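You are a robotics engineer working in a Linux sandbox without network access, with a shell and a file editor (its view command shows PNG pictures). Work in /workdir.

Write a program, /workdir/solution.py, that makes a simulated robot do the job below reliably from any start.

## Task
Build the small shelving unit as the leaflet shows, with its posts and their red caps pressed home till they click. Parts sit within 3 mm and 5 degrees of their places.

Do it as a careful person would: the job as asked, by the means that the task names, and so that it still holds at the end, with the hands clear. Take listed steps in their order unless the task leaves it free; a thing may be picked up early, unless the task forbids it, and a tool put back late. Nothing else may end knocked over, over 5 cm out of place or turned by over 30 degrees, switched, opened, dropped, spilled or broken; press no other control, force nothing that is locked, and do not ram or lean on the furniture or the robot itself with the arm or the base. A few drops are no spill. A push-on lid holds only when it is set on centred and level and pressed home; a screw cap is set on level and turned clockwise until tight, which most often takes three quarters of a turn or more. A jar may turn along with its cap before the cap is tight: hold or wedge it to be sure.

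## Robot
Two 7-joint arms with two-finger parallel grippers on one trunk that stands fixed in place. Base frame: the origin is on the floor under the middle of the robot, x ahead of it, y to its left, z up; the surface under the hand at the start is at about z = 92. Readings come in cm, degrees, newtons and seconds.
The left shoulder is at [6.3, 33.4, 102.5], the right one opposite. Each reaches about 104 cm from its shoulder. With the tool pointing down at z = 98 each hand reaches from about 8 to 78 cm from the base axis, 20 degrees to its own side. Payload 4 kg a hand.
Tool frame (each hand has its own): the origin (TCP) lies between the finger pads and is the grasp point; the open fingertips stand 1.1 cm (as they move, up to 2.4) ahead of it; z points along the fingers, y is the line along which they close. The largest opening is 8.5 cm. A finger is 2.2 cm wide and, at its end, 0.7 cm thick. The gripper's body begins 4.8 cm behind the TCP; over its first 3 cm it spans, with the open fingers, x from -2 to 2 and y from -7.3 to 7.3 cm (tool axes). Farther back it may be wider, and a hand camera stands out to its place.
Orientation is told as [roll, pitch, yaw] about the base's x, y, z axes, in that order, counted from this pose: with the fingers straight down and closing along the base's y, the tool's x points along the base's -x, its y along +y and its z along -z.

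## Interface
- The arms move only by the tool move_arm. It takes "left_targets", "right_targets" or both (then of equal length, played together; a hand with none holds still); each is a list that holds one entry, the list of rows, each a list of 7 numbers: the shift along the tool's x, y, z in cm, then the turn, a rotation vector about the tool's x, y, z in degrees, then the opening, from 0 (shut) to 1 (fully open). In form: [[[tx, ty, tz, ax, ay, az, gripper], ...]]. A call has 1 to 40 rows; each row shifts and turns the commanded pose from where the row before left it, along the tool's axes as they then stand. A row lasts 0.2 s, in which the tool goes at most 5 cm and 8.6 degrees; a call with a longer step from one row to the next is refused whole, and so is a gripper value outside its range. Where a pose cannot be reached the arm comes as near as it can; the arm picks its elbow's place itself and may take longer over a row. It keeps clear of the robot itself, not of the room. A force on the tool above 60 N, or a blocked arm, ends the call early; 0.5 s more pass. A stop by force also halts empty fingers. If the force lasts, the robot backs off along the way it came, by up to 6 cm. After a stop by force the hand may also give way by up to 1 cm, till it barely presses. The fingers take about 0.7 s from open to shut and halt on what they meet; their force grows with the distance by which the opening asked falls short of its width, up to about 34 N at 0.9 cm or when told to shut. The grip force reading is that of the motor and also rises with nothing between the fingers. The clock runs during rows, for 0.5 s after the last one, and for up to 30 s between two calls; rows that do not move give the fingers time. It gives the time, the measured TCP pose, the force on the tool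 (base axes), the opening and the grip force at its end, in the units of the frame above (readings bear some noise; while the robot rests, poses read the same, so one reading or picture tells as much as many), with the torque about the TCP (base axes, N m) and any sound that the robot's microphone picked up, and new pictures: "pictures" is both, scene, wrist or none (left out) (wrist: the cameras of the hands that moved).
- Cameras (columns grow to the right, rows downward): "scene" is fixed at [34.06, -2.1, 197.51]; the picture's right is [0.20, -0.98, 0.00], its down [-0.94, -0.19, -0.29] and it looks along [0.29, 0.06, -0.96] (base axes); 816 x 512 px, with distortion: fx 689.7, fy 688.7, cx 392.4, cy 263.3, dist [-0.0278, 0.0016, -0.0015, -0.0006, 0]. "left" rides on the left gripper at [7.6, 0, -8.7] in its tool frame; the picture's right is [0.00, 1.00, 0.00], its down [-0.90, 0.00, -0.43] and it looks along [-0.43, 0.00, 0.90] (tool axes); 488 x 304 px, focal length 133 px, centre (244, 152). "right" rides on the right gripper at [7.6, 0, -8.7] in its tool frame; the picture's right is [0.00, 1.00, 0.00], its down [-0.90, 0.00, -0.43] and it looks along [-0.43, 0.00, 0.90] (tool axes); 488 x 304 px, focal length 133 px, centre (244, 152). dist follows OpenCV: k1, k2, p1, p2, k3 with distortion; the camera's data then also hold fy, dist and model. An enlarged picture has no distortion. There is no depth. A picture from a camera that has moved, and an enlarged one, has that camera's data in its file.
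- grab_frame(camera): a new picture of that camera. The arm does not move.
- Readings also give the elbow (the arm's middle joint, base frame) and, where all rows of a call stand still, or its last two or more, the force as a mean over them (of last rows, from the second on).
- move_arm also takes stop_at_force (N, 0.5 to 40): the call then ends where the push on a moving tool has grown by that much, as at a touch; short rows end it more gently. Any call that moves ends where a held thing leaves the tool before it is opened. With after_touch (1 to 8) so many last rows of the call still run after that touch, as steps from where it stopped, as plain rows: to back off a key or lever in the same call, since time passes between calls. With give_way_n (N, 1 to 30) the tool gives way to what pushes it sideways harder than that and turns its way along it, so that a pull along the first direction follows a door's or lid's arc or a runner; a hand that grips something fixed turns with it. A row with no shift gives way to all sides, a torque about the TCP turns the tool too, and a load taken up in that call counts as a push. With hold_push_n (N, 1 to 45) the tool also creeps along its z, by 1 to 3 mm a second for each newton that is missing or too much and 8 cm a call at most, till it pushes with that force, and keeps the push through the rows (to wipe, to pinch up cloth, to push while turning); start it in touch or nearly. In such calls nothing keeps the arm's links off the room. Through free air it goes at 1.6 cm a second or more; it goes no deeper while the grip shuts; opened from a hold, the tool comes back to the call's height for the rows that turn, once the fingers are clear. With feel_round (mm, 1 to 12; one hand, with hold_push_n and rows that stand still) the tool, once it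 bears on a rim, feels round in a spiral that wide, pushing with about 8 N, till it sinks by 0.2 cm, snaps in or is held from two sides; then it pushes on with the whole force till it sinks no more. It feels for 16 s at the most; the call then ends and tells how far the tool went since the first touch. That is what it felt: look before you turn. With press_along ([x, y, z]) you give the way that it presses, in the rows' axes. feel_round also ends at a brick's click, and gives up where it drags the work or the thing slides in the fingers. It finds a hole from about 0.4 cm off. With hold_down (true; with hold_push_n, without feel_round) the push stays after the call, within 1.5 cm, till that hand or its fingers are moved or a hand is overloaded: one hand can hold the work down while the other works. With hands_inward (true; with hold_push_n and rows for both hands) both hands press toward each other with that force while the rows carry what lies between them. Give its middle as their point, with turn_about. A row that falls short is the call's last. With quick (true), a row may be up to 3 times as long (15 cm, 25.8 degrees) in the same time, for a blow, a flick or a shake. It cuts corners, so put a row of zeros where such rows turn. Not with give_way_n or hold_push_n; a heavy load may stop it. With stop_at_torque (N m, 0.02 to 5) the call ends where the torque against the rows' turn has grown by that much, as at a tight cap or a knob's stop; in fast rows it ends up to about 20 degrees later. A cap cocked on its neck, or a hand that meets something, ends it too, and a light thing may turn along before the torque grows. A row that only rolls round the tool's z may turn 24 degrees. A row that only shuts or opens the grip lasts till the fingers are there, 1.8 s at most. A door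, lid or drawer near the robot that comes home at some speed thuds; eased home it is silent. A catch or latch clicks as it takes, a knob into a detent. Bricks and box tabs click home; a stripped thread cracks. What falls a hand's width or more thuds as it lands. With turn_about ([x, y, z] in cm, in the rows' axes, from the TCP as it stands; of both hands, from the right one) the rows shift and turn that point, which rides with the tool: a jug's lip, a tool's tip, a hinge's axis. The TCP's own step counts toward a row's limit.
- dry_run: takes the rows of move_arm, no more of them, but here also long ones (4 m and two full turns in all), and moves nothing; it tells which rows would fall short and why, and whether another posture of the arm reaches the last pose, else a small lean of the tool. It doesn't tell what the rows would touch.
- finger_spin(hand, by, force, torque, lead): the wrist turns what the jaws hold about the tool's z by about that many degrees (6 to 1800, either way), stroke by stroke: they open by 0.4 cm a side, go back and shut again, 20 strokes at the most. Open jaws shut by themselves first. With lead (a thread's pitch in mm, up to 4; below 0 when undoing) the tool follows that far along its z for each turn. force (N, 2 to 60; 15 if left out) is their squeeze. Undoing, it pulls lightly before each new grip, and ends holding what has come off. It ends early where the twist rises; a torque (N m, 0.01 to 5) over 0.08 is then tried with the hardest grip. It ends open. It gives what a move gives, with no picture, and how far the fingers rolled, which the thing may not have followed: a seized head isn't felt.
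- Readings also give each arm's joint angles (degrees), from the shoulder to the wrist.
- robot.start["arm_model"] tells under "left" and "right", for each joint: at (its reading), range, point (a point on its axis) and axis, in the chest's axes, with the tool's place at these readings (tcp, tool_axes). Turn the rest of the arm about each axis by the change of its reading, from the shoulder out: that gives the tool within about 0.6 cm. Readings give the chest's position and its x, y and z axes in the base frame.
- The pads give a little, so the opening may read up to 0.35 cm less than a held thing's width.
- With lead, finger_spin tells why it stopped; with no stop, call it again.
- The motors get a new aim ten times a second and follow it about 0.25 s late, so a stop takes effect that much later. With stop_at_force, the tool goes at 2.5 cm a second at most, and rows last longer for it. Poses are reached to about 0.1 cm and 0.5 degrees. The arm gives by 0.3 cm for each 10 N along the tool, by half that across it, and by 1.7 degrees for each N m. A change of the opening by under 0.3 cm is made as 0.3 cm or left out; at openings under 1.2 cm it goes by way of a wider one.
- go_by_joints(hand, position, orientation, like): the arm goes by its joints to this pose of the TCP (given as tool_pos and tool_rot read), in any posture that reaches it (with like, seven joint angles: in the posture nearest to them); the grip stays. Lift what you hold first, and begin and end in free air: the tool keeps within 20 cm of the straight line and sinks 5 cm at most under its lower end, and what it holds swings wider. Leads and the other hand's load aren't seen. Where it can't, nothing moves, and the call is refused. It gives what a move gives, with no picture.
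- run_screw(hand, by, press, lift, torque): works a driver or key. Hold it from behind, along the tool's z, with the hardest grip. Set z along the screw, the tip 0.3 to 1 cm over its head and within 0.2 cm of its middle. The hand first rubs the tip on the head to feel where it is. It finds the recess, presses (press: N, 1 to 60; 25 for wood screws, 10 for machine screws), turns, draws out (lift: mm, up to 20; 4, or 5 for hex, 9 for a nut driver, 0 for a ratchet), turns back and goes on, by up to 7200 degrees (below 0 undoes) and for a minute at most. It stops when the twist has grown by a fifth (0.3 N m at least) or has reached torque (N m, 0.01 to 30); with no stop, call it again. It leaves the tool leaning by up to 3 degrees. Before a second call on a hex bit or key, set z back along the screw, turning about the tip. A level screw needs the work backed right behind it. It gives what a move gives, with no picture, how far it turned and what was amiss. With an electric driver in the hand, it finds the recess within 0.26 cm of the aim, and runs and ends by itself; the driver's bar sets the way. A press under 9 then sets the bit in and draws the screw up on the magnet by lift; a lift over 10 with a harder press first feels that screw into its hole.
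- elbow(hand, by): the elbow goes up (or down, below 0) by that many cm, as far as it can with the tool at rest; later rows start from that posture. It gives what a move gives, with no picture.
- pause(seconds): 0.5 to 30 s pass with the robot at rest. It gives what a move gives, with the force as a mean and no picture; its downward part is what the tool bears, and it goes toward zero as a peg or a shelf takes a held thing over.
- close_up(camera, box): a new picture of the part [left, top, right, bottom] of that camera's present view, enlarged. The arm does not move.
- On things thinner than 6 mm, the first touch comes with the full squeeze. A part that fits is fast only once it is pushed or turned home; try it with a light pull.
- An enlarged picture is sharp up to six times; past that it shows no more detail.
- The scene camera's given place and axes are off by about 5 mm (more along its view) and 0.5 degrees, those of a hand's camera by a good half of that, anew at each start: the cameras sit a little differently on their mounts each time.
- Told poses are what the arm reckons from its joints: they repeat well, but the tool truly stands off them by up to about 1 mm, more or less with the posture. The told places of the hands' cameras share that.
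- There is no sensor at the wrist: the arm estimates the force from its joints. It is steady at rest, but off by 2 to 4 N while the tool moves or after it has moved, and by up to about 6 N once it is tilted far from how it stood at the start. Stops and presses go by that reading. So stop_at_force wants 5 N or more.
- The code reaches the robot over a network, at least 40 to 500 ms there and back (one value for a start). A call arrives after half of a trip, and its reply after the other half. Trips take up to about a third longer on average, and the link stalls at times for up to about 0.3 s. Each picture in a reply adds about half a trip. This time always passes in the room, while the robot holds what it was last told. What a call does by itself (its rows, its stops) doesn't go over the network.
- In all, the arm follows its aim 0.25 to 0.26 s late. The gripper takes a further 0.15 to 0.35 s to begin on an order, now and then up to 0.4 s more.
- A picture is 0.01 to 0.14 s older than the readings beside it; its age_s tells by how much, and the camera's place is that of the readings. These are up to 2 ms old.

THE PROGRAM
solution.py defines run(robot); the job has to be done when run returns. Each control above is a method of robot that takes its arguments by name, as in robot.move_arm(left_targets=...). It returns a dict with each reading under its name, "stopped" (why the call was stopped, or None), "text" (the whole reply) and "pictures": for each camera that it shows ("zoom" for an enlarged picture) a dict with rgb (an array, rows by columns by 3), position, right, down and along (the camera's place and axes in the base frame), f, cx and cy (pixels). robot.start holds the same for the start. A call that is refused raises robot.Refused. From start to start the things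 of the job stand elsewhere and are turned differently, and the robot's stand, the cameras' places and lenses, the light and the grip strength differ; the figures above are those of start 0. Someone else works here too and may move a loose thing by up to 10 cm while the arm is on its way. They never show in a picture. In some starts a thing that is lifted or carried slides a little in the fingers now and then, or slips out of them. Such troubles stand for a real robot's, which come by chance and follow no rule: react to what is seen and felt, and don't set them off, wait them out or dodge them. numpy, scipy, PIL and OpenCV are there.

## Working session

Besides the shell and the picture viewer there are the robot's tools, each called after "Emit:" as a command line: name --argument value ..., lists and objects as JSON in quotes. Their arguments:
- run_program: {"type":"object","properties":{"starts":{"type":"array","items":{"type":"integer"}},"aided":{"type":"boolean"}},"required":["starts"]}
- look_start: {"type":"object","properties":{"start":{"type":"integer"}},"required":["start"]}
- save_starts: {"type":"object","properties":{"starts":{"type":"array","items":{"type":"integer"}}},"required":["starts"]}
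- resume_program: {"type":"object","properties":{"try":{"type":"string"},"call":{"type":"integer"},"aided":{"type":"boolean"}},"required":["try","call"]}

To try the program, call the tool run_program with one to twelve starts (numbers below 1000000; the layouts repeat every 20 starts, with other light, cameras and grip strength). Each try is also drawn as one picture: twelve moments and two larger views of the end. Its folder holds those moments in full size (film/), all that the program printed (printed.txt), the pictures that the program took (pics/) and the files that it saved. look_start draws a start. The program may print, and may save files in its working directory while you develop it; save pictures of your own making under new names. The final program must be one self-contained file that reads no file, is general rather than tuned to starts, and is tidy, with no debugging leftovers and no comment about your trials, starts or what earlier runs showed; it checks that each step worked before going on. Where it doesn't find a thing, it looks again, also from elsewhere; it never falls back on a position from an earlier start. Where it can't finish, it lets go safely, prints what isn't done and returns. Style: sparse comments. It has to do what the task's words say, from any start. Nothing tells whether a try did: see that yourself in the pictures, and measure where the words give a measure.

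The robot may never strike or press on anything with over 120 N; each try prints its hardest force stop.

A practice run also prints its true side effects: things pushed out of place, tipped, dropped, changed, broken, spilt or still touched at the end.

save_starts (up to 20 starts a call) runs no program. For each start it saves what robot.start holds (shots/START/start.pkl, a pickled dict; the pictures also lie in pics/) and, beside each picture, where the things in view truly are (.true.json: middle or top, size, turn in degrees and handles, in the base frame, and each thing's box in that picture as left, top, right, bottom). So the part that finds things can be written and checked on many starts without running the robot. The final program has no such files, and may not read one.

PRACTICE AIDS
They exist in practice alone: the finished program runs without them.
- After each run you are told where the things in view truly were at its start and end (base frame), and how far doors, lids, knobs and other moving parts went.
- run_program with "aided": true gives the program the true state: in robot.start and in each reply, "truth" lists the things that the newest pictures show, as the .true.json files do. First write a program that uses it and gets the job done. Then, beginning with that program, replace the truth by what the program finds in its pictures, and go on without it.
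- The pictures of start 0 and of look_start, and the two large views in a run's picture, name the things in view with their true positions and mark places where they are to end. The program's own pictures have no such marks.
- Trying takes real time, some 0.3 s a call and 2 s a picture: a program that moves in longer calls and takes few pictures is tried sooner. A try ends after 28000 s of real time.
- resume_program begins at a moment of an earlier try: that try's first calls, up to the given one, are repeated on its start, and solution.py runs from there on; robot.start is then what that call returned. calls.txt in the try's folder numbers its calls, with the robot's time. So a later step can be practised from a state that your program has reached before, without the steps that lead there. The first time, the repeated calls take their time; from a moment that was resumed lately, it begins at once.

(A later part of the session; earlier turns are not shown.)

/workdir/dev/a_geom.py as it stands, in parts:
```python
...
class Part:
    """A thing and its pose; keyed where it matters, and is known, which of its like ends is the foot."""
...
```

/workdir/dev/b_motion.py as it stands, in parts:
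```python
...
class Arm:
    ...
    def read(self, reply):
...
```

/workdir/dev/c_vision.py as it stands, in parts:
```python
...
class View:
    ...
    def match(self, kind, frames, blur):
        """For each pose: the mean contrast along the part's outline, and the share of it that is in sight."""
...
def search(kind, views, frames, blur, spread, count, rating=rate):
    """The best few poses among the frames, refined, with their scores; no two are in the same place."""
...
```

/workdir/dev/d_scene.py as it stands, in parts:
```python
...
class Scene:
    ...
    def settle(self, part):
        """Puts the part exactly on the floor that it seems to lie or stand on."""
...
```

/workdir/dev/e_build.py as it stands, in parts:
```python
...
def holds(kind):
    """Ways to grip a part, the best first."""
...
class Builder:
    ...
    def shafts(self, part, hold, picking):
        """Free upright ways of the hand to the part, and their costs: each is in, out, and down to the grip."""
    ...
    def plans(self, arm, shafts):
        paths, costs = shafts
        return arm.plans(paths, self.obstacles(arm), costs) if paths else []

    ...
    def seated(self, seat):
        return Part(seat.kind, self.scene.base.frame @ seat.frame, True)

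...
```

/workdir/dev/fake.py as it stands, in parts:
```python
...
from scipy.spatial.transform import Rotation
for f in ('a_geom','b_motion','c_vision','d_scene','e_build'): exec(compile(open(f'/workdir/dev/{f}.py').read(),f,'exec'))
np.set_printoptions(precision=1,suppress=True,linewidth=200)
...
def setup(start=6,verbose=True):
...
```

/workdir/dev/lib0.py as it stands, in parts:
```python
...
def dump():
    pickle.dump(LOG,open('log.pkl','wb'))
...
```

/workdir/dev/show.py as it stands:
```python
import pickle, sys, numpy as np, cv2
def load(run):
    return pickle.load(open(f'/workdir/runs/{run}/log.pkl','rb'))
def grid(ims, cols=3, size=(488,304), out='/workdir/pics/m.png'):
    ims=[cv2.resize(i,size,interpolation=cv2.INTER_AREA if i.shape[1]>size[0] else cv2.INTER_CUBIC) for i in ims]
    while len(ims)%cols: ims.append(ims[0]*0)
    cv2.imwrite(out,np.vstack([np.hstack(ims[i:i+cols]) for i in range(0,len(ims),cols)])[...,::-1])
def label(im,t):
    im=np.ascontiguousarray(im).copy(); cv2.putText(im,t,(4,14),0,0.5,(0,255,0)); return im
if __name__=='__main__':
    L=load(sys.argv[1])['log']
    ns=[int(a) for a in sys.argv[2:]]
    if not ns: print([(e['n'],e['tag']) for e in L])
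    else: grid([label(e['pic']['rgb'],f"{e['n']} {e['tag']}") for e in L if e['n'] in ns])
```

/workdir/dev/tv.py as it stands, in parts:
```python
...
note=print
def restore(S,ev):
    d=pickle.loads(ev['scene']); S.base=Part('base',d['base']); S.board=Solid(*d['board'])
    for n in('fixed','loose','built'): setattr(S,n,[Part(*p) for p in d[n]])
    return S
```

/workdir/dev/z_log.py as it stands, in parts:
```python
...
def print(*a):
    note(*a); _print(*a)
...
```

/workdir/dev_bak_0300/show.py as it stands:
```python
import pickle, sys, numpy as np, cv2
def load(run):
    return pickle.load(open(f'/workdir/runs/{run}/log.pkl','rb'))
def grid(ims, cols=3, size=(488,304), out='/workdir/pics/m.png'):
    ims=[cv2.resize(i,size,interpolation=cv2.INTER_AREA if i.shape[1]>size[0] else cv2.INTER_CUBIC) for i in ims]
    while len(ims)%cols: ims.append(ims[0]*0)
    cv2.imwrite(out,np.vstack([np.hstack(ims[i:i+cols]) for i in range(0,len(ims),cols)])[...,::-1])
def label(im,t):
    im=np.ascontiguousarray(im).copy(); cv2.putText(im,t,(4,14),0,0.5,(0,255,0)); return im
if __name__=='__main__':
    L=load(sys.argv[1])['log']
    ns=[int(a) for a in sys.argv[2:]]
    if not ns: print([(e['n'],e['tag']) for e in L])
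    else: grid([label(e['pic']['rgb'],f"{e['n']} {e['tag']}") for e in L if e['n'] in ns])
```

Emit:
run_program --starts '[52,53,54,55]' --aided true

```text
start 52: the program ran to its end; ended at 1752 s after 670 calls; force stops 0; side effects: none; picture: runs/019_start52/film.png
truly, at the start (base frame, cm): short spacer middle [59.5, -11.0, 95.4], turned -90.0 degrees; short spacer middle [59.5, -17.2, 95.4], turned -90.0 degrees; short spacer middle [59.5, -23.4, 95.4], turned -90.0 degrees; short spacer middle [59.5, -29.6, 95.4], turned -90.0 degrees; basket shelf middle [63.0, 28.1, 94.3], turned 0.0 degrees; long spacer middle [66.5, -11.0, 96.4], turned -90.0 degrees; long spacer middle [66.5, -17.2, 96.4], turned -90.0 degrees; long spacer middle [66.5, -23.4, 96.4], turned -90.0 degrees; long spacer middle [66.5, -29.6, 96.4], turned -90.0 degrees; basket shelf middle [63.0, 43.1, 94.3], turned 0.0 degrees; steel post middle [73.5, -11.0, 102.7], turned -90.0 degrees; steel post middle [73.5, -17.2, 102.7], turned -90.0 degrees; steel post middle [73.5, -23.4, 102.7], turned -90.0 degrees; steel post middle [73.5, -29.6, 102.7], turned -90.0 degrees; post cap middle [53.0, -11.0, 94.1], turned -90.0 degrees; post cap middle [53.0, -17.2, 94.1], turned -90.0 degrees
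truly, at the end (base frame, cm): short spacer middle [67.0, 17.0, 98.4], turned -149.0 degrees; short spacer middle [57.0, -1.0, 98.4], turned -74.0 degrees; short spacer middle [67.1, -0.9, 98.4], turned -17.0 degrees; short spacer middle [57.0, 16.9, 98.4], turned -50.0 degrees; basket shelf middle [65.5, 23.4, 95.9], turned -5.0 degrees; long spacer middle [67.0, 17.1, 106.1], turned -11.0 degrees; long spacer middle [67.0, -0.9, 106.1], turned 11.0 degrees; long spacer middle [57.0, 17.0, 106.1], turned -39.0 degrees; long spacer middle [57.1, -1.0, 106.1], turned -48.0 degrees; basket shelf middle [62.1, 8.0, 101.8], turned -90.0 degrees; steel post middle [67.0, 17.0, 103.5], turned -60.0 degrees; steel post middle [67.0, -1.0, 103.5], turned -80.0 degrees; steel post middle [57.0, 17.0, 103.5], turned -50.0 degrees; steel post middle [57.0, -1.0, 103.5], turned -70.0 degrees; post cap middle [53.0, -11.0, 94.1], turned -90.0 degrees; post cap middle [53.0, -17.2, 94.1], turned -90.0 degrees
DROP short spacer [ 61.22 -12.16 107.54] ax [0.52 0.2  0.83]
Looking round again: the short spacer was dropped.
TRUTH [([63.2, -5.8, 94.2], 90, 95.0)]
FOUND [([62.9, -5.7, 94.3], 90)] missing 0 cpu 125
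Looking round again: no short spacer is in reach.
TRUTH [([63.2, -5.8, 94.2], 90, 95.0)]
FOUND [([62.9, -5.7, 94.3], 90)] missing 0 cpu 199
Looking round again: no short spacer is in reach.
TRUTH [([63.2, -5.8, 94.2], 90, 95.0)]
FOUND [([63.2, -5.8, 94.3], 90)] missing 0 cpu 232
grasp right short spacer [63.24 -5.77 94.3 ] ax [1.   0.09 0.  ] hold [-1.66  0.    3.65] [ 0.98  0.   -0.21] ERR [0.04 0.03 0.1 ] tilt 90/90
DROP shelf [ 60.87  24.89 117.39] ax [ 0.04 -0.03  1.  ]
Looking round again: the shelf was dropped.
TRUTH [([65.5, 22.5, 98.1], 42, -4.0), ([63.0, 43.1, 94.3], 0, 0.0)]
FOUND [([62.8, 43.0, 94.4], 0), ([65.4, 22.6, 98.2], 43)] missing 0 cpu 331
Looking round again: no shelf is in reach.
TRUTH [([65.5, 23.4, 95.9], 16, -5.0), ([62.1, 8.0, 101.8], 0, -90.0)]
FOUND [([65.3, 23.5, 96.1], 15)] missing 0 cpu 445
Looking round again: no shelf is in reach.
TRUTH [([65.5, 23.4, 95.9], 16, -5.0), ([62.1, 8.0, 101.8], 0, -90.0)]
FOUND [([65.3, 23.5, 96.1], 16)] missing 0 cpu 524
Looking round again: no shelf is in reach.
TRUTH [([65.5, 23.4, 95.9], 16, -5.0), ([62.1, 8.0, 101.8], 0, -90.0)]
FOUND [([65.3, 23.5, 96.1], 15)] missing 0 cpu 614
Looking round again: no shelf is in reach.
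 Astray(f"no {seat.kind} is in reach")
<run_path>.Astray: no shelf is in reach

During handling of the above exception, another exception occurred:

Traceback (most recent call last):
  File "solution.py", line 1672, in g
    try: return f(self)
                ~^^^^^^
  File "solution.py", line 1564, in build
    self.fill(seat)
    ~~~~~~~~~^^^^^^
  File "solution.py", line 1632, in g
    out = f(self, *a, **k)
  File "solution.py", line 1558, in fill
    self.take_stock(seat)
    ~~~~~~~~~~~~~~~^^^^^^
  File "solution.py", line 1631, in g
    if before: before(self, *a, **k)
               ~~~~~~^^^^^^^^^^^^^^^
  File "solution.py", line 1647, in _stock0
    if _time.process_time() > 1100 or sum(s is seat for s in _stocks) > 3: raise Trouble('dev limit')
                                                                           ^^^^^^^^^^^^^^^^^^^^^^^^^^
<run_path>.Trouble: dev limit

Stopped: dev limit.
Not done, still to be fitted: 1 x shelf, 4 x cap
cpu 614 pictures 207 calls 670

start 53: the program ran to its end; ended at 1512 s after 593 calls; force stops 0; side effects: none; picture: runs/019_start53/film.png
truly, at the start (base frame, cm): short spacer middle [59.5, -11.0, 95.4], turned -90.0 degrees; short spacer middle [59.5, -17.2, 95.4], turned -90.0 degrees; short spacer middle [59.5, -23.4, 95.4], turned -90.0 degrees; short spacer middle [59.5, -29.6, 95.4], turned -90.0 degrees; basket shelf middle [63.0, 28.1, 94.3], turned 0.0 degrees; long spacer middle [66.5, -11.0, 96.4], turned -90.0 degrees; long spacer middle [66.5, -17.2, 96.4], turned -90.0 degrees; long spacer middle [66.5, -23.4, 96.4], turned -90.0 degrees; long spacer middle [66.5, -29.6, 96.4], turned -90.0 degrees; basket shelf middle [63.0, 43.1, 94.3], turned 0.0 degrees;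 steel post middle [73.5, -11.0, 102.7], turned -90.0 degrees; steel post middle [73.5, -17.2, 102.7], turned -90.0 degrees; steel post middle [73.5, -23.4, 102.7], turned -90.0 degrees; steel post middle [73.5, -29.6, 102.7], turned -90.0 degrees; post cap middle [53.0, -11.0, 94.1], turned -90.0 degrees; post cap middle [53.0, -17.2, 94.1], turned -90.0 degrees
truly, at the end (base frame, cm): short spacer middle [67.0, -1.0, 98.4], turned -19.0 degrees; short spacer middle [57.0, 17.0, 98.4], turned -59.0 degrees; short spacer middle [57.0, -1.1, 98.4], turned -50.0 degrees; basket shelf middle [62.0, 7.9, 101.8], turned -90.0 degrees; long spacer middle [67.0, 17.0, 106.1], turned -9.0 degrees; long spacer middle [67.0, -1.0, 106.1], turned 10.0 degrees; long spacer middle [59.5, 4.6, 102.0], turned -171.0 degrees; long spacer middle [57.0, 17.0, 106.1], turned -29.0 degrees; basket shelf middle [63.0, 43.1, 94.3], turned 0.0 degrees; steel post middle [67.0, 17.0, 103.5], turned 10.0 degrees; steel post middle [67.0, -1.0, 103.5], turned -80.0 degrees; steel post middle [57.0, 17.0, 103.5], turned -50.0 degrees; steel post middle [57.0, -1.0, 103.5], turned -70.0 degrees; post cap middle [53.0, -11.0, 94.1], turned -90.0 degrees; post cap middle [53.0, -17.2, 94.1], turned -90.0 degrees; post cap middle [53.0, -23.4, 94.1], turned -90.0 degrees
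lower post False [0.24 0.61 1.97]
DROP shelf [ 62.95  28.05 109.31] ax [ 0. -0.  1.]
Looking round again: the shelf was dropped.
TRUTH [([63.3, 27.6, 94.3], 0, -1.0), ([63.0, 43.1, 94.3], 0, 0.0)]
FOUND [([63.0, 43.1, 94.3], 0), ([63.3, 27.6, 94.3], 0)] missing 0 cpu 169
DROP long spacer [ 61.73  -3.23 118.91] ax [ 0.02 -0.    1.  ]
Looking round again: the long spacer was dropped.
TRUTH [([59.5, 4.6, 102.0], 90, -171.0)]
FOUND [([59.4, 4.6, 102.0], 90)] missing 0 cpu 219
Looking round again: no long spacer is in reach.
TRUTH [([59.5, 4.6, 102.0], 90, -171.0)]
FOUND [([59.5, 4.6, 102.0], 90)] missing 0 cpu 262
Looking round again: no long spacer is in reach.
TRUTH [([59.5, 4.6, 102.0], 90, -171.0)]
FOUND [([59.5, 4.6, 102.0], 90)] missing 0 cpu 294
Looking round again: no long spacer is in reach.
TRUTH [([59.5, 4.6, 102.0], 90, -171.0)]
FOUND [([59.5, 4.6, 102.0], 90)] missing 0 cpu 321
Looking round again: no long spacer is in reach.
y(f"no {seat.kind} is in reach")
<run_path>.Astray: no long spacer is in reach

During handling of the above exception, another exception occurred:

Traceback (most recent call last):
  File "solution.py", line 1672, in g
    try: return f(self)
                ~^^^^^^
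  File "solution.py", line 1564, in build
    self.fill(seat)
    ~~~~~~~~~^^^^^^
  File "solution.py", line 1632, in g
    out = f(self, *a, **k)
  File "solution.py", line 1558, in fill
    self.take_stock(seat)
    ~~~~~~~~~~~~~~~^^^^^^
  File "solution.py", line 1631, in g
    if before: before(self, *a, **k)
               ~~~~~~^^^^^^^^^^^^^^^
  File "solution.py", line 1647, in _stock0
    if _time.process_time() > 1100 or sum(s is seat for s in _stocks) > 3: raise Trouble('dev limit')
                                                                           ^^^^^^^^^^^^^^^^^^^^^^^^^^
<run_path>.Trouble: dev limit

Stopped: dev limit.
Not done, still to be fitted: 1 x shelf, 1 x long spacer, 4 x cap
cpu 327 pictures 176 calls 593

start 54: the program ran to its end; ended at 1954 s after 849 calls; force stops 0; side effects: none; picture: runs/019_start54/film.png
truly, at the start (base frame, cm): short spacer middle [59.5, -11.0, 95.4], turned -90.0 degrees; short spacer middle [59.5, -17.2, 95.4], turned -90.0 degrees; short spacer middle [59.5, -23.4, 95.4], turned -90.0 degrees; short spacer middle [59.5, -29.6, 95.4], turned -90.0 degrees; basket shelf middle [63.0, 28.1, 94.3], turned 0.0 degrees; long spacer middle [66.5, -11.0, 96.4], turned -90.0 degrees; long spacer middle [66.5, -17.2, 96.4], turned -90.0 degrees; long spacer middle [66.5, -23.4, 96.4], turned -90.0 degrees; long spacer middle [66.5, -29.6, 96.4], turned -90.0 degrees; basket shelf middle [63.0, 43.1, 94.3], turned 0.0 degrees; steel post middle [73.5, -11.0, 102.7], turned -90.0 degrees; steel post middle [73.5, -17.2, 102.7], turned -90.0 degrees; steel post middle [73.5, -23.4, 102.7], turned -90.0 degrees; steel post middle [73.5, -29.6, 102.7], turned -90.0 degrees; post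 cap middle [53.0, -11.0, 94.1], turned -90.0 degrees; post cap middle [53.0, -17.2, 94.1], turned -90.0 degrees
truly, at the end (base frame, cm): short spacer middle [67.0, -1.1, 98.4], turned 9.0 degrees; short spacer middle [56.9, 17.0, 98.4], turned -60.0 degrees; short spacer middle [57.0, -1.1, 98.4], turned -50.0 degrees; basket shelf middle [62.0, 8.0, 101.8], turned -90.0 degrees; long spacer middle [67.0, 17.0, 106.1], turned -9.0 degrees; long spacer middle [67.0, -1.0, 106.1], turned -2.0 degrees; long spacer middle [57.0, -1.0, 106.1], turned -49.0 degrees; basket shelf middle [62.0, 7.9, 110.5], turned -90.0 degrees; steel post middle [67.0, 17.0, 103.5], turned -60.0 degrees; steel post middle [57.0, 17.0, 103.5], turned -50.0 degrees; post cap middle [67.0, 17.0, 112.7], turned -60.0 degrees; post cap middle [67.0, -1.0, 112.7], turned -119.0 degrees; post cap middle [57.0, 17.0, 112.7], turned -65.0 degrees; post cap middle [57.0, -1.0, 112.7], turned -57.0 degrees; raisin box middle [29.7, -53.8, 98.7], turned 0.0 degrees; can of soup middle [42.8, -54.0, 97.5], turned -70.0 degrees
DROP short spacer [ 47.55  -6.31 107.29] ax [ 0.18 -0.22  0.96]
Looking round again: the short spacer was dropped.
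TRUTH [([44.6, 0.8, 93.0], 90, -173.0)]
FOUND [([44.6, 0.9, 93.0], 90)] missing 0 cpu 121
grasp left short spacer [44.57  0.88 92.96] ax [-0.15  0.99  0.  ] hold [-1.73  0.    3.91] [ 0.91  0.   -0.42] ERR [-0.03  0.08 -0.04] tilt 90/90
DROP short spacer [ 59.31 -17.13 101.41] ax [-0.   -0.01  1.  ]
Looking round again: the short spacer was dropped.
TRUTH [([67.0, 17.0, 98.4], 180, -52.0), ([63.0, -14.0, 94.1], 90, 169.0)]
FOUND [([62.9, -13.9, 94.2], 90)] missing 0 cpu 155
grasp right short spacer [ 62.94 -13.92  94.16] ax [0.19 0.98 0.  ] hold [-1.93  0.    2.25] [1. 0. 0.] ERR [-0.06  0.08  0.06] tilt 90/90
put_down short spacer [37.   -0.5  92.96] ax [0. 1. 0.]
grasp right short spacer [37.   -0.5  92.96] ax [0. 1. 0.] hold [-1.73  0.    3.91] [ 0.91  0.   -0.42] ERR [-26.    13.5   -1.14] tilt 90/90
DROP shelf [ 62.93  28.14 107.8 ] ax [-0.    0.01  1.  ]
Looking round again: the shelf was dropped.
TRUTH [([63.1, 27.9, 94.3], 0, -1.0), ([63.0, 43.1, 94.3], 0, 0.0)]
FOUND [([63.1, 43.3, 94.3], 0), ([63.2, 27.9, 94.3], 0)] missing 0 cpu 224
DROP long spacer [ 65.92 -16.64 103.38] ax [0.06 0.   1.  ]
Looking round again: the long spacer was dropped.
TRUTH []
FOUND [] missing 0 cpu 262
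DROP shelf [ 56.4   34.2  113.57] ax [ 0.02 -0.02  1.  ]
Looking round again: the shelf was dropped.
TRUTH [([62.0, 8.0, 101.8], 0, -90.0), ([55.9, 32.2, 94.3], 0, -32.0)]
FOUND [([55.9, 32.3, 94.3], 0)] missing 0 cpu 318
DROP cap [ 52.96 -23.41  97.11] ax [0. 0. 1.]
Looking round again: the cap was dropped.
TRUTH []
FOUND [] missing 0 cpu 364
DROP cap [ 51.63 -18.81 107.36] ax [ 0.04 -0.03  1.  ]
Looking round again: the cap was dropped.
TRUTH []
FOUND [] missing 0 cpu 393
The shelving unit is built.
cpu 399 pictures 239 calls 849

start 55: the program ran to its end; ended at 897 s after 366 calls; force stops 0; side effects: none; picture: runs/019_start55/film.png
truly, at the start (base frame, cm): short spacer middle [59.5, -11.0, 95.4], turned -90.0 degrees; short spacer middle [59.5, -17.2, 95.4], turned -90.0 degrees; short spacer middle [59.5, -23.4, 95.4], turned -90.0 degrees; short spacer middle [59.5, -29.6, 95.4], turned -90.0 degrees; basket shelf middle [63.0, 28.1, 94.3], turned 0.0 degrees; long spacer middle [66.5, -11.0, 96.4], turned -90.0 degrees; long spacer middle [66.5, -17.2, 96.4], turned -90.0 degrees; long spacer middle [66.5, -23.4, 96.4], turned -90.0 degrees; long spacer middle [66.5, -29.6, 96.4], turned -90.0 degrees; basket shelf middle [63.0, 43.1, 94.3], turned 0.0 degrees; steel post middle [73.5, -11.0, 102.7], turned -90.0 degrees; steel post middle [73.5, -17.2, 102.7], turned -90.0 degrees; steel post middle [73.5, -23.4, 102.7], turned -90.0 degrees; steel post middle [73.5, -29.6, 102.7], turned -90.0 degrees; post cap middle [53.0, -11.0, 94.1], turned -90.0 degrees; post cap middle [53.0, -17.2, 94.1], turned -90.0 degrees
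truly, at the end (base frame, cm): short spacer middle [67.0, 17.1, 98.4], turned -149.0 degrees; short spacer middle [66.9, -1.0, 98.4], turned -19.0 degrees; short spacer middle [56.9, 17.0, 98.4], turned -57.0 degrees; short spacer middle [57.0, -1.0, 98.4], turned -61.0 degrees; basket shelf middle [63.0, 26.6, 94.3], turned -2.0 degrees; long spacer middle [66.5, -11.0, 96.4], turned -90.0 degrees; long spacer middle [66.5, -17.2, 96.4], turned -90.0 degrees; long spacer middle [66.5, -23.4, 96.4], turned -90.0 degrees; long spacer middle [66.5, -29.6, 96.4], turned -90.0 degrees; basket shelf middle [63.0, 43.1, 94.3], turned 0.0 degrees; steel post middle [66.9, 17.0, 103.5], turned -60.0 degrees; steel post middle [67.0, -1.0, 103.5], turned -80.0 degrees; steel post middle [56.9, 17.0, 103.5], turned -50.0 degrees; steel post middle [57.0, -1.0, 103.5], turned -68.0 degrees; post cap middle [53.0, -11.0, 94.1], turned -90.0 degrees; post cap middle [53.0, -17.2, 94.1], turned -90.0 degrees
Looking round again: the shelf slipped from the fingers.
TRUTH [([63.0, 26.4, 94.3], 0, -2.0), ([63.0, 43.1, 94.3], 0, 0.0)]
FOUND [([63.0, 43.3, 94.3], 0), ([63.1, 26.5, 94.3], 0)] missing 0 cpu 154
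Looking round again: the shelf slipped from the fingers.
TRUTH [([63.0, 26.5, 94.3], 0, -2.0), ([63.0, 43.1, 94.3], 0, 0.0)]
FOUND [([63.0, 43.3, 94.3], 0), ([63.1, 26.6, 94.3], 0)] missing 0 cpu 200
^^^^
  File "solution.py", line 1564, in build
    self.fill(seat)
    ~~~~~~~~~^^^^^^
  File "solution.py", line 1632, in g
    out = f(self, *a, **k)
  File "solution.py", line 1540, in fill
    if not self.bring(seat):
           ~~~~~~~~~~^^^^^^
  File "solution.py", line 1528, in bring
    self.place(arm, seat) if place is goal else self.put_down(arm, place)
    ~~~~~~~~~~^^^^^^^^^^^
  File "solution.py", line 1632, in g
    out = f(self, *a, **k)
  File "solution.py", line 1450, in place
    target, way_out = self.approach(arm, self.seated(seat))
                      ~~~~~~~~~~~~~^^^^^^^^^^^^^^^^^^^^^^^^
  File "solution.py", line 1403, in approach
    plan = self.travel(arm, self.plans(arm, self.shafts(goal, arm.hold, False)))
  File "solution.py", line 1154, in travel
    raise Trouble(f"the {arm.side} arm finds no clear way")
<run_path>.Trouble: the left arm finds no clear way

Stopped: the left arm finds no clear way.
put_down shelf [62.99 26.61 94.26] ax [0. 0. 1.]
Not done, still to be fitted: 2 x shelf, 4 x long spacer, 4 x cap
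cpu 209 pictures 108 calls 366
```

```bash
cd /workdir/runs/019_start55; awk '/FILL shelf/{c++} c>=1' moves.txt | grep -v "^rate\|^sight" | grep -v " go [lr] .* w 3.0 \| go r" | cut -c1-190 | sed -n 1,90p
```

```text
=== FILL shelf [0.  0.  7.5]
grasp left shelf [63.02 28.31 94.26] ax [0. 0. 1.] hold [ 1.3  -5.    3.05] [ 0.26  0.   -0.97] ERR [ 0.02  0.21 -0.04] tilt 0/0
  #260 590s mo l [35.98, 45.97, 125.97] [0.1, 15.1, 179.8] F [-1.2, 0.9, 0.6] w 2.48 0.1   
  #261 594s go l [64.37, 23.31, 117.18] [-0.1, 14.8, -180.0] F [0.2, 1.8, 1.1] w 2.48 0.2 dq 1  
refine  shelf [63.12 28.24 94.26] ax [0. 0. 1.] moved [ 0.1  -0.07  0.  ] turned 0.0 score 0.43 ERR [ 0.12  0.14 -0.04] tilt 0/0
  #263 596s mo l [64.34, 23.22, 117.23] [-0.1, 15.3, 179.5] F [0.1, 2.2, 0.5] w 2.48 0.1   
  #264 605s mo l [64.35, 23.2, 97.31] [0.0, 15.3, 179.5] F [0.7, 1.7, 1.1] w 2.48 0.1  {'stop_at_force': 10} 
  #265 606s mo l [64.36, 23.22, 96.3] [0.0, 15.3, 179.5] F [0.0, 0.9, 1.1] w 2.48 0.0  {'stop_at_force': 10} 
refine  shelf [63.03 28.18 94.26] ax [0. 0. 1.] moved [-0.09 -0.06  0.  ] turned 0.0 score 0.38 ERR [ 0.03  0.08 -0.04] tilt 0/0
  #267 608s mo l [64.2, 23.1, 96.23] [-0.1, 14.8, 179.5] F [0.9, 0.3, 1.9] w 2.48 0.0   
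  #268 610s mo l [64.27, 23.11, 96.26] [0.0, 14.9, 179.6] F [-1.4, 1.6, 3.5] w 0.4 40.1   
  #269 611s mo l [64.26, 23.19, 107.55] [-0.1, 14.8, 179.6] F [-0.4, 1.2, 0.8] w 0.0 35.4   ['STOP 5 (left held thing left the tool; the commanded pose is now the ']
Looking round again: the shelf slipped from the fingers.
  #270 613s mo l [64.25, 23.18, 107.55] [-0.1, 14.8, 179.5] F [-0.6, 1.2, 0.7] w 3.0 0.1   
  #271 615s mo l [64.19, 23.21, 119.54] [-0.1, 14.8, 179.6] F [0.3, 0.5, 0.4] w 3.0 0.1   
TRUTH [([63.0, 26.4, 94.3], 0, -2.0), ([63.0, 43.1, 94.3], 0, 0.0)]
examine shelf [63.16 26.48 94.26] ax [0. 0. 1.] ERR [ 0.16  0.08 -0.04] tilt 0/0
identify shelf [63.1  26.5  94.26] ax [ 0. -0.  1.] score 0.46 3 views ERR [ 0.1   0.1  -0.04] tilt 0/0
FOUND [([63.0, 43.3, 94.3], 0), ([63.1, 26.5, 94.3], 0)] missing 0 cpu 154
grasp left shelf [63.1  26.5  94.26] ax [ 0. -0.  1.] hold [ 1.3  -5.    3.05] [ 0.26  0.   -0.97] ERR [ 0.1   0.1  -0.04] tilt 0/0
  #301 717s mo l [46.41, 23.54, 106.25] [0.1, 50.0, -169.8] F [0.0, 1.6, 1.7] w 2.48 0.0   
  #302 720s go l [47.77, 25.48, 107.37] [18.7, 36.1, -102.8] F [-0.2, 1.3, 0.8] w 2.48 0.0 dq 1  
  #303 722s go l [51.19, 27.56, 106.45] [17.1, 21.7, -56.3] F [0.1, 2.1, 1.5] w 2.48 0.0 dq 0  
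  #304 724s go l [55.57, 29.57, 104.54] [8.7, 13.9, -22.2] F [0.3, 1.8, -0.4] w 2.48 0.1 dq 1  
  #305 727s go l [62.0, 31.52, 100.72] [0.0, 15.1, -2.4] F [-0.4, 0.0, 0.6] w 2.48 0.0 dq 1  
refine  shelf [63.   26.49 94.26] ax [0. 0. 1.] moved [-0.1 -0.   0. ] turned 0.0 score 0.46 ERR [ 0.    0.09 -0.04] tilt 0/0
  #307 729s mo l [61.89, 31.59, 100.7] [-0.1, 15.1, -2.4] F [-0.8, -0.3, 0.7] w 2.48 0.1   
  #308 731s mo l [61.89, 31.51, 96.22] [-0.1, 15.2, -2.4] F [-0.4, 0.5, 0.2] w 2.48 0.1  {'stop_at_force': 10} 
refine  shelf [62.98 26.52 94.26] ax [0. 0. 1.] moved [-0.03  0.03  0.  ] turned 0.0 score 0.39 ERR [-0.02  0.12 -0.04] tilt 0/0
  #310 733s mo l [61.9, 31.64, 96.26] [-0.1, 14.6, -1.9] F [0.4, 0.6, 0.4] w 2.48 0.0   
  #311 735s mo l [61.92, 31.62, 96.24] [-0.1, 14.6, -2.0] F [-0.3, 0.4, 1.9] w 0.4 40.5   
  #312 736s mo l [61.87, 31.67, 99.25] [0.0, 14.6, -1.8] F [-0.6, -1.0, 0.3] w 0.0 25.4   
Looking round again: the shelf slipped from the fingers.
  #313 738s mo l [61.87, 31.64, 99.18] [0.0, 14.6, -1.9] F [-0.4, -1.1, 1.5] w 3.0 0.0   
  #314 740s mo l [61.72, 31.69, 105.89] [0.1, 14.4, -1.8] F [0.2, 0.0, -0.3] w 3.0 0.0   ['left hand out of reach, approached as far as the arm can: row 5 (row 5: joint 6, 7 at its ']
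TRUTH [([63.0, 26.5, 94.3], 0, -2.0), ([63.0, 43.1, 94.3], 0, 0.0)]
examine shelf [63.18 26.59 94.26] ax [0. 0. 1.] ERR [ 0.18  0.09 -0.04] tilt 0/0
identify shelf [63.1  26.61 94.26] ax [ 0. -0.  1.] score 0.46 3 views ERR [ 0.1   0.11 -0.04] tilt 0/0
FOUND [([63.0, 43.3, 94.3], 0), ([63.1, 26.6, 94.3], 0)] missing 0 cpu 200
grasp left shelf [63.1  26.61 94.26] ax [ 0. -0.  1.] hold [ 1.3  -5.    3.05] [ 0.26  0.   -0.97] ERR [ 0.1   0.11 -0.04] tilt 0/0
  #344 849s mo l [46.49, 23.66, 106.26] [-0.1, 49.8, -170.2] F [1.2, 3.7, 2.0] w 2.48 0.1   
  #345 852s go l [47.82, 25.7, 107.42] [18.1, 35.9, -103.6] F [1.1, 2.3, 2.2] w 2.48 0.1 dq 0  
  #346 854s go l [51.25, 27.63, 106.48] [16.8, 21.4, -56.3] F [1.7, 1.7, 1.1] w 2.48 0.0 dq 0  
  #347 856s go l [55.57, 29.68, 104.59] [8.6, 13.7, -22.6] F [0.4, 0.0, 0.6] w 2.48 0.1 dq 1  
  #348 858s go l [62.03, 31.71, 100.65] [-0.2, 15.1, -2.1] F [-0.2, -0.8, 0.5] w 2.48 0.0 dq 2  
refine  shelf [63.04 26.59 94.26] ax [0. 0. 1.] moved [-0.06 -0.01  0.  ] turned 0.0 score 0.46 ERR [ 0.04  0.09 -0.04] tilt 0/0
  #350 861s mo l [61.87, 31.52, 100.7] [0.3, 15.1, -2.5] F [0.0, 2.1, -0.2] w 2.48 0.0   
  #351 863s mo l [61.92, 31.57, 96.28] [0.3, 15.1, -2.5] F [2.7, 2.2, 1.0] w 2.48 0.1  {'stop_at_force': 10} 
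refine  shelf [62.99 26.61 94.26] ax [0. 0. 1.] moved [-0.05  0.02  0.  ] turned 0.0 score 0.40 ERR [-0.01  0.11 -0.04] tilt 0/0
  #353 866s mo l [61.88, 31.63, 96.23] [-0.2, 14.6, -2.1] F [1.1, 0.8, 0.9] w 2.48 0.1   
  #354 867s mo l [61.89, 31.68, 96.26] [-0.1, 14.6, -2.1] F [0.3, 0.9, -0.3] w 0.4 40.9   
  #355 868s mo l [61.87, 31.63, 99.12] [0.2, 15.0, -2.0] F [1.1, -0.3, -2.6] w 0.4 40.9   
  #356 870s mo l [61.9, 31.7, 104.26] [0.0, 14.8, -2.1] F [0.1, 1.0, -3.1] w 0.4 40.5   
  #357 873s mo l [61.74, 31.75, 105.75] [-0.3, 14.4, -2.2] F [0.1, 1.5, -1.8] w 0.4 40.2   ['left hand out of reach, approached as far as the arm can: row 1 (row 1: joint 6, 7 at its ']
  #358 876s mo l [61.56, 31.75, 106.41] [-0.1, 14.0, -2.1] F [1.0, 0.9, -0.6] w 0.4 40.8   ['left hand out of reach, approached as far as the arm can: row 1 (row 1: joint 6, 7 at its ']
  #359 878s mo l [61.35, 31.75, 107.07] [0.1, 13.5, -2.1] F [2.1, 0.9, -2.4] w 0.4 40.3   ['left hand out of reach, approached as far as the arm can: row 1 (row 1: joint 6, 7 at its ']
^^^^
  File "solution.py", line 1564, in build
    self.fill(seat)
    ~~~~~~~~~^^^^^^
  File "solution.py", line 1632, in g
    out = f(self, *a, **k)
  File "solution.py", line 1540, in fill
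    if not self.bring(seat):
           ~~~~~~~~~~^^^^^^
  File "solution.py", line 1528, in bring
    self.place(arm, seat) if place is goal else self.put_down(arm, place)
    ~~~~~~~~~~^^^^^^^^^^^
  File "solution.py", line 1632, in g
    out = f(self, *a, **k)
  File "solution.py", line 1450, in place
    target, way_out = self.approach(arm, self.seated(seat))
                      ~~~~~~~~~~~~~^^^^^^^^^^^^^^^^^^^^^^^^
  File "solution.py", line 1403, in approach
    plan = self.travel(arm, self.plans(arm, self.shafts(goal, arm.hold, False)))
  File "solution.py", line 1154, in travel
    raise Trouble(f"the {arm.side} arm finds no clear way")
<run_path>.Trouble: the left arm finds no clear way

Stopped: the left arm finds no clear way.
put_down shelf [62.99 26.61 94.26] ax [0. 0. 1.]
  #360 880s go l [61.84, 31.7, 99.16] [0.1, 15.1, -2.2] F [-0.1, 0.5, -0.5] w 0.4 40.4 dq 1  
  #361 881s mo l [61.93, 31.57, 97.68] [0.1, 15.1, -2.3] F [0.6, -0.1, -3.2] w 0.4 40.6   
  #362 882s mo l [61.92, 31.71, 97.3] [-0.2, 14.5, -2.4] F [0.7, 0.4, -0.5] w 0.4 40.8   
  #363 884s mo l [61.88, 31.68, 96.22] [-0.2, 14.6, -2.4] F [0.9, 0.0, 3.7] w 0.4 40.5  {'stop_at_force': 10} ['STOP 5 (left force on the tool changed by as much as was asked; the c']
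lower shelf True [0.01 0.01 0.04]
  #364 885s mo l [61.88, 31.69, 96.22] [-0.2, 14.6, -2.3] F [0.3, 0.2, 0.3] w 2.48 0.1   
  #365 886s mo l [61.9, 31.75, 100.74] [-0.1, 14.8, -2.3] F [0.6, 1.3, 0.2] w 2.48 0.0   
  #366 897s go l [36.02, 46.05, 126.0] [0.1, 15.0, -179.7] F [0.2, 0.0, 1.3] w 2.48 0.1 dq 2  
Not done, still to be fitted: 2 x shelf, 4 x long spacer, 4 x cap
```

```bash
cd /workdir/runs/019_start53; awk '/FILL post/{c++} c==1' moves.txt | cut -c1-200 | sed -n 1,60p
```

```text
=== FILL post [ 9.  -5.   0.8]
grasp right post [ 73.43 -11.04 102.72] ax [0. 0. 1.] hold [-0.52  0.    9.8 ] [ 0.87  0.   -0.5 ] ERR [-0.07 -0.04  0.02] tilt 0/0
  #49 169s go l [35.96, 46.02, 126.0] [-0.1, 15.1, 179.7] F [0.5, 0.0, -0.2] w 8.52 0.1 dq 5  
  #50 170s mo r [36.0, -46.0, 126.01] [0.0, 14.9, -180.0] F [-0.9, 0.7, 0.9] w 3.24 0.1   
  #51 175s go r [48.31, -34.23, 123.36] [12.5, 19.1, 165.1] F [-1.3, -1.0, 2.1] w 3.24 0.0 dq 3  
  #52 178s go r [60.63, -22.58, 120.67] [17.0, 39.3, 162.1] F [-1.3, -0.7, 4.1] w 3.24 0.1 dq 1  
  #53 180s go r [72.91, -10.85, 118.0] [-0.1, 59.7, 159.8] F [-3.4, 0.7, 6.8] w 3.24 0.1 dq 1  
refine  post [ 73.53 -11.05 102.72] ax [0. 0. 1.] moved [ 0.1  -0.01  0.  ] turned 0.0 score 0.41 ERR [ 0.03 -0.05  0.02] tilt 0/0
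  #56 182s mo r [73.09, -10.84, 118.05] [0.4, 60.1, 160.3] F [-4.0, 2.0, 5.9] w 3.24 0.2   
  #57 189s mo r [73.17, -10.93, 103.13] [0.5, 60.1, 160.4] F [-4.2, 1.5, 5.6] w 3.24 0.1  {'stop_at_force': 10} 
refine  post [ 73.81 -11.13 102.72] ax [0. 0. 1.] moved [ 0.28 -0.07  0.  ] turned 0.0 score 0.41 ERR [ 0.31 -0.13  0.02] tilt 0/0
  #60 191s mo r [73.32, -10.98, 102.99] [-0.3, 60.4, 159.7] F [-3.4, 0.8, 6.1] w 3.24 0.0   
  #61 193s mo r [73.32, -10.97, 103.02] [-0.3, 60.4, 159.7] F [-3.4, 0.8, 6.4] w 1.16 24.6   
  #62 194s mo r [73.35, -11.06, 113.51] [-0.2, 60.4, 159.7] F [-4.0, 2.5, 4.6] w 1.16 24.8   
  #63 197s go r [66.43, 16.91, 109.8] [0.2, 59.9, -170.0] F [-4.1, 1.5, 3.1] w 1.16 23.8 dq 1  
  #64 198s mo r [66.4, 16.79, 110.79] [0.4, 59.9, -164.8] F [-3.1, 3.7, 2.4] w 1.16 24.6   
  #66 199s mo r [66.48, 16.85, 109.87] [-0.1, 60.0, -169.9] F [-2.5, 3.5, 4.1] w 1.16 24.7   
load slid [-0.    0.   -0.13]
  #68 201s mo r [66.48, 16.81, 107.61] [-0.2, 60.0, -170.3] F [-5.1, 2.7, 4.3] w 1.16 25.1   
  #69 202s mo r [66.43, 16.9, 107.13] [-0.1, 60.0, -170.3] F [-4.0, 2.3, 3.5] w 1.16 24.1   
  #70 204s mo r [66.35, 16.86, 106.04] [-0.6, 60.3, -170.9] F [-3.4, 3.8, 5.3] w 1.16 24.5  {'stop_at_force': 10} ['STOP 6 (right force on the tool changed by as much as was asked; the ']
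  #71 221s mo r [66.71, 17.41, 105.92] [-0.5, 60.0, -170.3] F [-5.8, 3.9, 11.0] w 1.16 24.6  {'hold_push_n': 12, 'feel_round': 6} ['the right tool went since the first touch: [0.35, 0.5, -0.09]']
lower post False [0.24 0.61 1.97]
  #72 223s mo r [66.95, 17.21, 109.71] [0.3, 60.1, -169.7] F [-3.3, 2.3, 5.7] w 1.16 24.7   
  #73 226s go r [56.6, -3.88, 115.16] [20.6, 42.6, -178.5] F [-1.6, 0.2, 4.1] w 1.16 25.2 dq 1  
  #74 228s go r [46.33, -24.98, 120.61] [15.7, 20.8, 172.5] F [-2.6, 0.5, 2.9] w 1.16 24.6 dq 1  
  #75 232s go r [36.01, -46.0, 125.95] [0.1, 15.0, -180.0] F [-1.4, 0.5, 1.3] w 1.16 25.0 dq 3  
  #76 237s go l [59.3, 23.06, 117.36] [0.3, 40.0, 100.0] F [-1.8, 1.2, -1.7] w 8.52 0.1 dq 4  
  #78 244s go l [55.01, 9.2, 122.39] [0.0, 14.6, 170.0] F [0.5, 2.5, -1.4] w 8.52 0.0 dq 2  
  #80 249s go l [44.22, 4.82, 114.51] [0.0, 50.2, -169.9] F [0.5, 1.4, -1.1] w 8.52 0.0 dq 1  
sight_stack [61.98  7.97 93.22] shift 0.04 score 0.57 3 views
  #82 252s go l [41.47, 18.54, 118.34] [-17.3, 30.0, -169.2] F [0.9, -0.7, 0.2] w 8.52 0.2 dq 1  
  #83 256s go l [38.79, 32.29, 122.16] [-11.2, 12.5, -169.1] F [-0.3, 1.1, -1.1] w 8.52 0.0 dq 0  
  #84 259s go l [36.05, 46.02, 125.98] [0.2, 14.9, -179.9] F [0.2, 1.9, -0.8] w 8.52 0.0 dq 7  
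  #85 262s go r [46.29, -25.14, 120.56] [-4.1, 30.9, -146.1] F [-1.7, 0.5, 1.8] w 1.16 24.6 dq 6  
  #86 265s go r [56.52, -4.36, 115.18] [-3.4, 48.1, -123.2] F [-4.3, 3.8, 1.0] w 1.16 25.3 dq 1  
  #87 267s go r [66.81, 16.45, 109.84] [0.2, 60.0, -109.6] F [-4.6, 5.1, 1.5] w 1.16 25.1 dq 2  
  #88 268s mo r [66.9, 16.4, 110.83] [0.2, 60.0, -105.0] F [-3.3, 5.3, 2.0] w 1.16 24.6   
  #90 270s mo r [66.81, 16.44, 109.89] [0.2, 60.0, -109.9] F [-2.9, 4.1, 1.2] w 1.16 24.5   
load slid [-0.    0.    0.03]
  #92 271s mo r [66.76, 16.46, 107.4] [0.1, 60.0, -110.0] F [-3.5, 2.6, 1.6] w 1.16 25.3   
  #93 272s mo r [66.81, 16.4, 106.99] [0.1, 60.0, -109.9] F [-4.5, 2.4, -0.6] w 1.16 24.6   
  #94 274s mo r [66.77, 16.42, 105.9] [0.2, 59.9, -109.9] F [-4.0, 4.8, 3.8] w 1.16 24.2  {'stop_at_force': 10} ['STOP 5 (right force on the tool changed by as much as was asked; the ']
  #95 285s mo r [67.18, 16.78, 103.76] [-2.5, 61.7, -112.1] F [-4.4, 5.6, 3.0] w 1.16 24.6  {'hold_push_n': 12, 'feel_round': 6} ['the right tool went since the first touch: [0.45, 0.35, -2.13]', 'STO
lower post True [ 0.3   0.68 -0.01]
  #96 287s mo r [67.01, 16.81, 103.64] [-0.8, 62.6, -110.5] F [-10.5, 0.3, 17.2] w 1.16 25.2  {'hold_push_n': 20} ['heard: snap']
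  #97 289s mo r [67.0, 16.81, 103.63] [-0.6, 62.7, -110.3] F [-4.3, 4.8, 2.2] w 2.24 0.0   
  #98 291s mo r [67.19, 16.75, 117.24] [-2.6, 61.5, -112.0] F [-2.8, 5.2, 0.8] w 2.24 0.0   
placed post clicked True
sight_stack [62.11  7.9  93.22] shift 0.21 score 0.38 1 views
rate post 0.44
```

```bash
cd /workdir/runs; cat > /tmp/st.py <<'E'
import re,glob,sys,numpy as np,collections
np.set_printoptions(precision=2,suppress=True,linewidth=200)
R=collections.defaultdict(list); LOW=collections.defaultdict(list)
for f in sorted(glob.glob('/workdir/runs/*/moves.txt')):
    if int(f.split('/')[3][:3])<int(sys.argv[1]): continue
    k=0
    for l in open(f):
        m=re.search(r'ERR \[(.*?)\] tilt (\d+)/(\d+)',l)
        if l.startswith('grasp'):
            k=0; kind=re.match(r'grasp \w+ ([a-z ]+?) \[',l)[1]
        if (l.startswith('grasp') or l.startswith('refine  ')) and m and m[3]=='0':
            e=np.array(m[1].split(),float)
            if np.abs(e).max()<1.5: R[kind,min(k,2)].append(e)
            k+=1
        if l.startswith('lower'):
            m=re.match(r'lower ([a-z ]+?) (True|False) \[(.*?)\]',l); LOW[m[1]].append([*map(float,m[3].split()),m[2]=='True'])
        if 'feel_round' in l: print(f.split('/')[3],kind,l[l.find('first touch'):][:40].strip())
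for key in sorted(R):
    a=np.array(R[key]); r=np.hypot(a[:,0],a[:,1]); print(key,len(a),'mean',a.mean(0),'sd',a.std(0),'top',np.sort(r)[::-1][:6])
for k,a in LOW.items(): a=np.array(a); print(k,len(a),int(a[:,3].sum()),np.sort(np.hypot(a[:,0],a[:,1]))[::-1][:8])
E
python /tmp/st.py 15
```

```text
018_start50 post first touch: [0.17, 0.31, -2.09]', 'STOP
019_start53 post first touch: [0.35, 0.5, -0.09]']
019_start53 post first touch: [0.45, 0.35, -2.13]', 'STOP
('cap', 0) 19 mean [-0.01 -0.03 -0.05] sd [0.17 0.1  0.05] top [0.36 0.31 0.29 0.28 0.25 0.25]
('cap', 1) 19 mean [-0.03 -0.01 -0.05] sd [0.04 0.11 0.05] top [0.28 0.22 0.15 0.14 0.13 0.11]
('cap', 2) 18 mean [-0.03 -0.01 -0.05] sd [0.04 0.11 0.05] top [0.27 0.22 0.13 0.13 0.13 0.12]
('long spacer', 0) 33 mean [-0.   -0.05  0.02] sd [0.18 0.13 0.07] top [0.39 0.35 0.34 0.34 0.33 0.33]
('long spacer', 1) 33 mean [-0.04  0.    0.02] sd [0.06 0.1  0.07] top [0.19 0.18 0.17 0.17 0.16 0.15]
('long spacer', 2) 33 mean [-0.04  0.01  0.02] sd [0.06 0.1  0.07] top [0.23 0.22 0.21 0.19 0.17 0.15]
('post', 0) 64 mean [ 0.05  0.01 -0.02] sd [0.22 0.14 0.06] top [1.02 0.59 0.53 0.52 0.5  0.48]
('post', 1) 64 mean [-0.01  0.02 -0.02] sd [0.05 0.08 0.06] top [0.17 0.17 0.16 0.15 0.13 0.13]
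('post', 2) 65 mean [ 0.06 -0.   -0.02] sd [0.08 0.1  0.06] top [0.36 0.34 0.27 0.2  0.2  0.19]
('shelf', 0) 26 mean [ 0.03  0.03 -0.03] sd [0.16 0.1  0.06] top [0.48 0.34 0.28 0.27 0.27 0.26]
('shelf', 1) 25 mean [-0.02  0.02 -0.03] sd [0.08 0.08 0.06] top [0.21 0.2  0.18 0.17 0.16 0.14]
('shelf', 2) 25 mean [-0.08  0.   -0.03] sd [0.05 0.07 0.06] top [0.23 0.19 0.18 0.15 0.15 0.13]
('short spacer', 0) 40 mean [-0.06  0.    0.02] sd [0.24 0.12 0.07] top [0.56 0.54 0.49 0.46 0.44 0.35]
('short spacer', 1) 40 mean [-0.02 -0.    0.02] sd [0.06 0.07 0.07] top [0.18 0.17 0.16 0.13 0.13 0.13]
('short spacer', 2) 40 mean [-0.04 -0.01  0.02] sd [0.06 0.08 0.07] top [0.2  0.2  0.19 0.18 0.15 0.14]
post 78 66 [0.74 0.66 0.4  0.25 0.25 0.23 0.22 0.22]
short spacer 41 41 [0.28 0.18 0.13 0.1  0.1  0.1  0.1  0.09]
shelf 18 15 [0.14 0.14 0.13 0.11 0.1  0.1  0.09 0.09]
long spacer 31 31 [0.2  0.2  0.13 0.12 0.12 0.1  0.1  0.09]
cap 23 23 [0.17 0.13 0.1  0.1  0.09 0.08 0.08 0.08]
```

```bash
cd /tmp; export OMP_NUM_THREADS=1 OPENBLAS_NUM_THREADS=1; cat > /workdir/dev/plan0.py <<'E'
import sys; args=sys.argv[1:]; sys.argv=sys.argv[:1]; __name__='x'
exec(open('/workdir/dev/fake.py').read())
sys.path.insert(0,'/workdir/dev'); from show import load
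src=open('/workdir/dev/tv.py').read(); exec(src[src.index('def restore'):])
R,B=setup(6,False); S=B.scene
import os
def events(run):
    f=f'/tmp/ev_{run}.pkl'
    if not os.path.exists(f): pickle.dump(load(run)['events'],open(f,'wb'))
    return pickle.load(open(f,'rb'))
def cases(run):
    for ev in events(run):
        if ev['what']=='stock': seat=Part(ev['kind'],ev['seat']); continue
        restore(S,ev); part=S.settle(Part(ev['kind'],ev['frame'])); S.loose.append(part); yield part,seat
def head(f): return round(np.degrees(np.arctan2(f[1,2],f[0,2])))
E
cat > /tmp/t50.py <<'E'
exec(open('/workdir/dev/plan0.py').read())
def show(p,picking):
    for i,h in enumerate(holds('shelf')):
        sh=B.shafts(p,h,picking); o=[]
        for path,c in zip(*sh):
            o.append((path[-1][:3,3].round().tolist(),head(path[-1]),round(c,1).item(),[round(min([q.cost for q in B.plans(a,([path],[0]))],default=99),1) for a in B.arms]))
        print('  ',picking,i,str(o).replace('np.float64',''))
for run in('019_start52','019_start55'):
    for part,seat in cases(run):
        if part.kind!='shelf': continue
        print(run,part.middle,part.axis); show(part,True); show(B.seated(seat),False)
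E
timeout 300 python /tmp/t50.py
```

```text
019_start52 [65.4 22.6 98.3] [0.1 0.7 0.7]
   True 0 []
   True 1 [([64.0, 20.0, 103.0], -116, 4.4, [99, 99])]
   False 0 [([67.0, 9.0, 104.0], 90, 3.4, [99, 99]), ([57.0, 7.0, 104.0], -90, 3.4, [(7.4), 99])]
   False 1 [([67.0, 7.0, 104.0], -90, 3.4, [99, 99]), ([57.0, 9.0, 104.0], 90, 3.4, [99, 99])]
019_start52 [65.3 23.4 96.3] [0.  0.3 1. ]
   True 0 [([64.0, 29.0, 97.0], -142, 0.0, [99, 99])]
   True 1 [([67.0, 29.0, 97.0], -50, 0.0, [(0.1), 99])]
   False 0 [([67.0, 9.0, 113.0], 90, 0.0, [99, 99]), ([57.0, 7.0, 113.0], -90, 0.0, [(5.9), 99])]
   False 1 [([67.0, 7.0, 113.0], -90, 0.0, [99, 99]), ([57.0, 9.0, 113.0], 90, 0.0, [99, 99])]
019_start52 [65.3 23.4 96.2] [0.  0.3 1. ]
   True 0 [([64.0, 29.0, 97.0], -142, 0.0, [99, 99])]
   True 1 [([67.0, 29.0, 97.0], -50, 0.0, [(0.1), 99])]
   False 0 [([67.0, 9.0, 113.0], 90, 0.0, [99, 99]), ([57.0, 7.0, 113.0], -90, 0.0, [(5.9), 99])]
   False 1 [([67.0, 7.0, 113.0], -90, 0.0, [99, 99]), ([57.0, 9.0, 113.0], 90, 0.0, [99, 99])]
019_start52 [65.3 23.4 96.3] [0.  0.3 1. ]
   True 0 [([64.0, 29.0, 97.0], -142, 0.0, [99, 99])]
   True 1 [([67.0, 29.0, 97.0], -50, 0.0, [(0.1), 99])]
   False 0 [([67.0, 9.0, 113.0], 90, 0.0, [99, 99]), ([57.0, 7.0, 113.0], -90, 0.0, [(5.9), 99])]
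   False 1 [([67.0, 7.0, 113.0], -90, 0.0, [99, 99]), ([57.0, 9.0, 113.0], 90, 0.0, [99, 99])]
019_start55 [63.2 26.5 94.3] [ 0. -0.  1.]
   True 0 [([64.0, 21.0, 96.0], -2, 7.3, [(0.0), 99]), ([62.0, 32.0, 96.0], 178, 0.0, [(11.7), 99])]
   True 1 [([65.0, 31.0, 96.0], -2, 0.0, [(0.0), 99])]
   False 0 [([67.0, 9.0, 104.0], 90, 3.4, [99, 99]), ([57.0, 7.0, 104.0], -90, 3.4, [(7.4), 99])]
   False 1 [([67.0, 7.0, 104.0], -90, 3.4, [99, 99]), ([57.0, 9.0, 104.0], 90, 3.4, [99, 99])]
019_start55 [63.2 26.6 94.3] [ 0. -0.  1.]
   True 0 [([62.0, 32.0, 96.0], 178, 0.0, [(11.7), 99])]
   True 1 [([65.0, 32.0, 96.0], -2, 0.0, [(0.0), 99])]
   False 0 [([67.0, 9.0, 104.0], 90, 3.4, [99, 99]), ([57.0, 7.0, 104.0], -90, 3.4, [(7.4), 99])]
   False 1 [([67.0, 7.0, 104.0], -90, 3.4, [99, 99]), ([57.0, 9.0, 104.0], 90, 3.4, [99, 99])]
```

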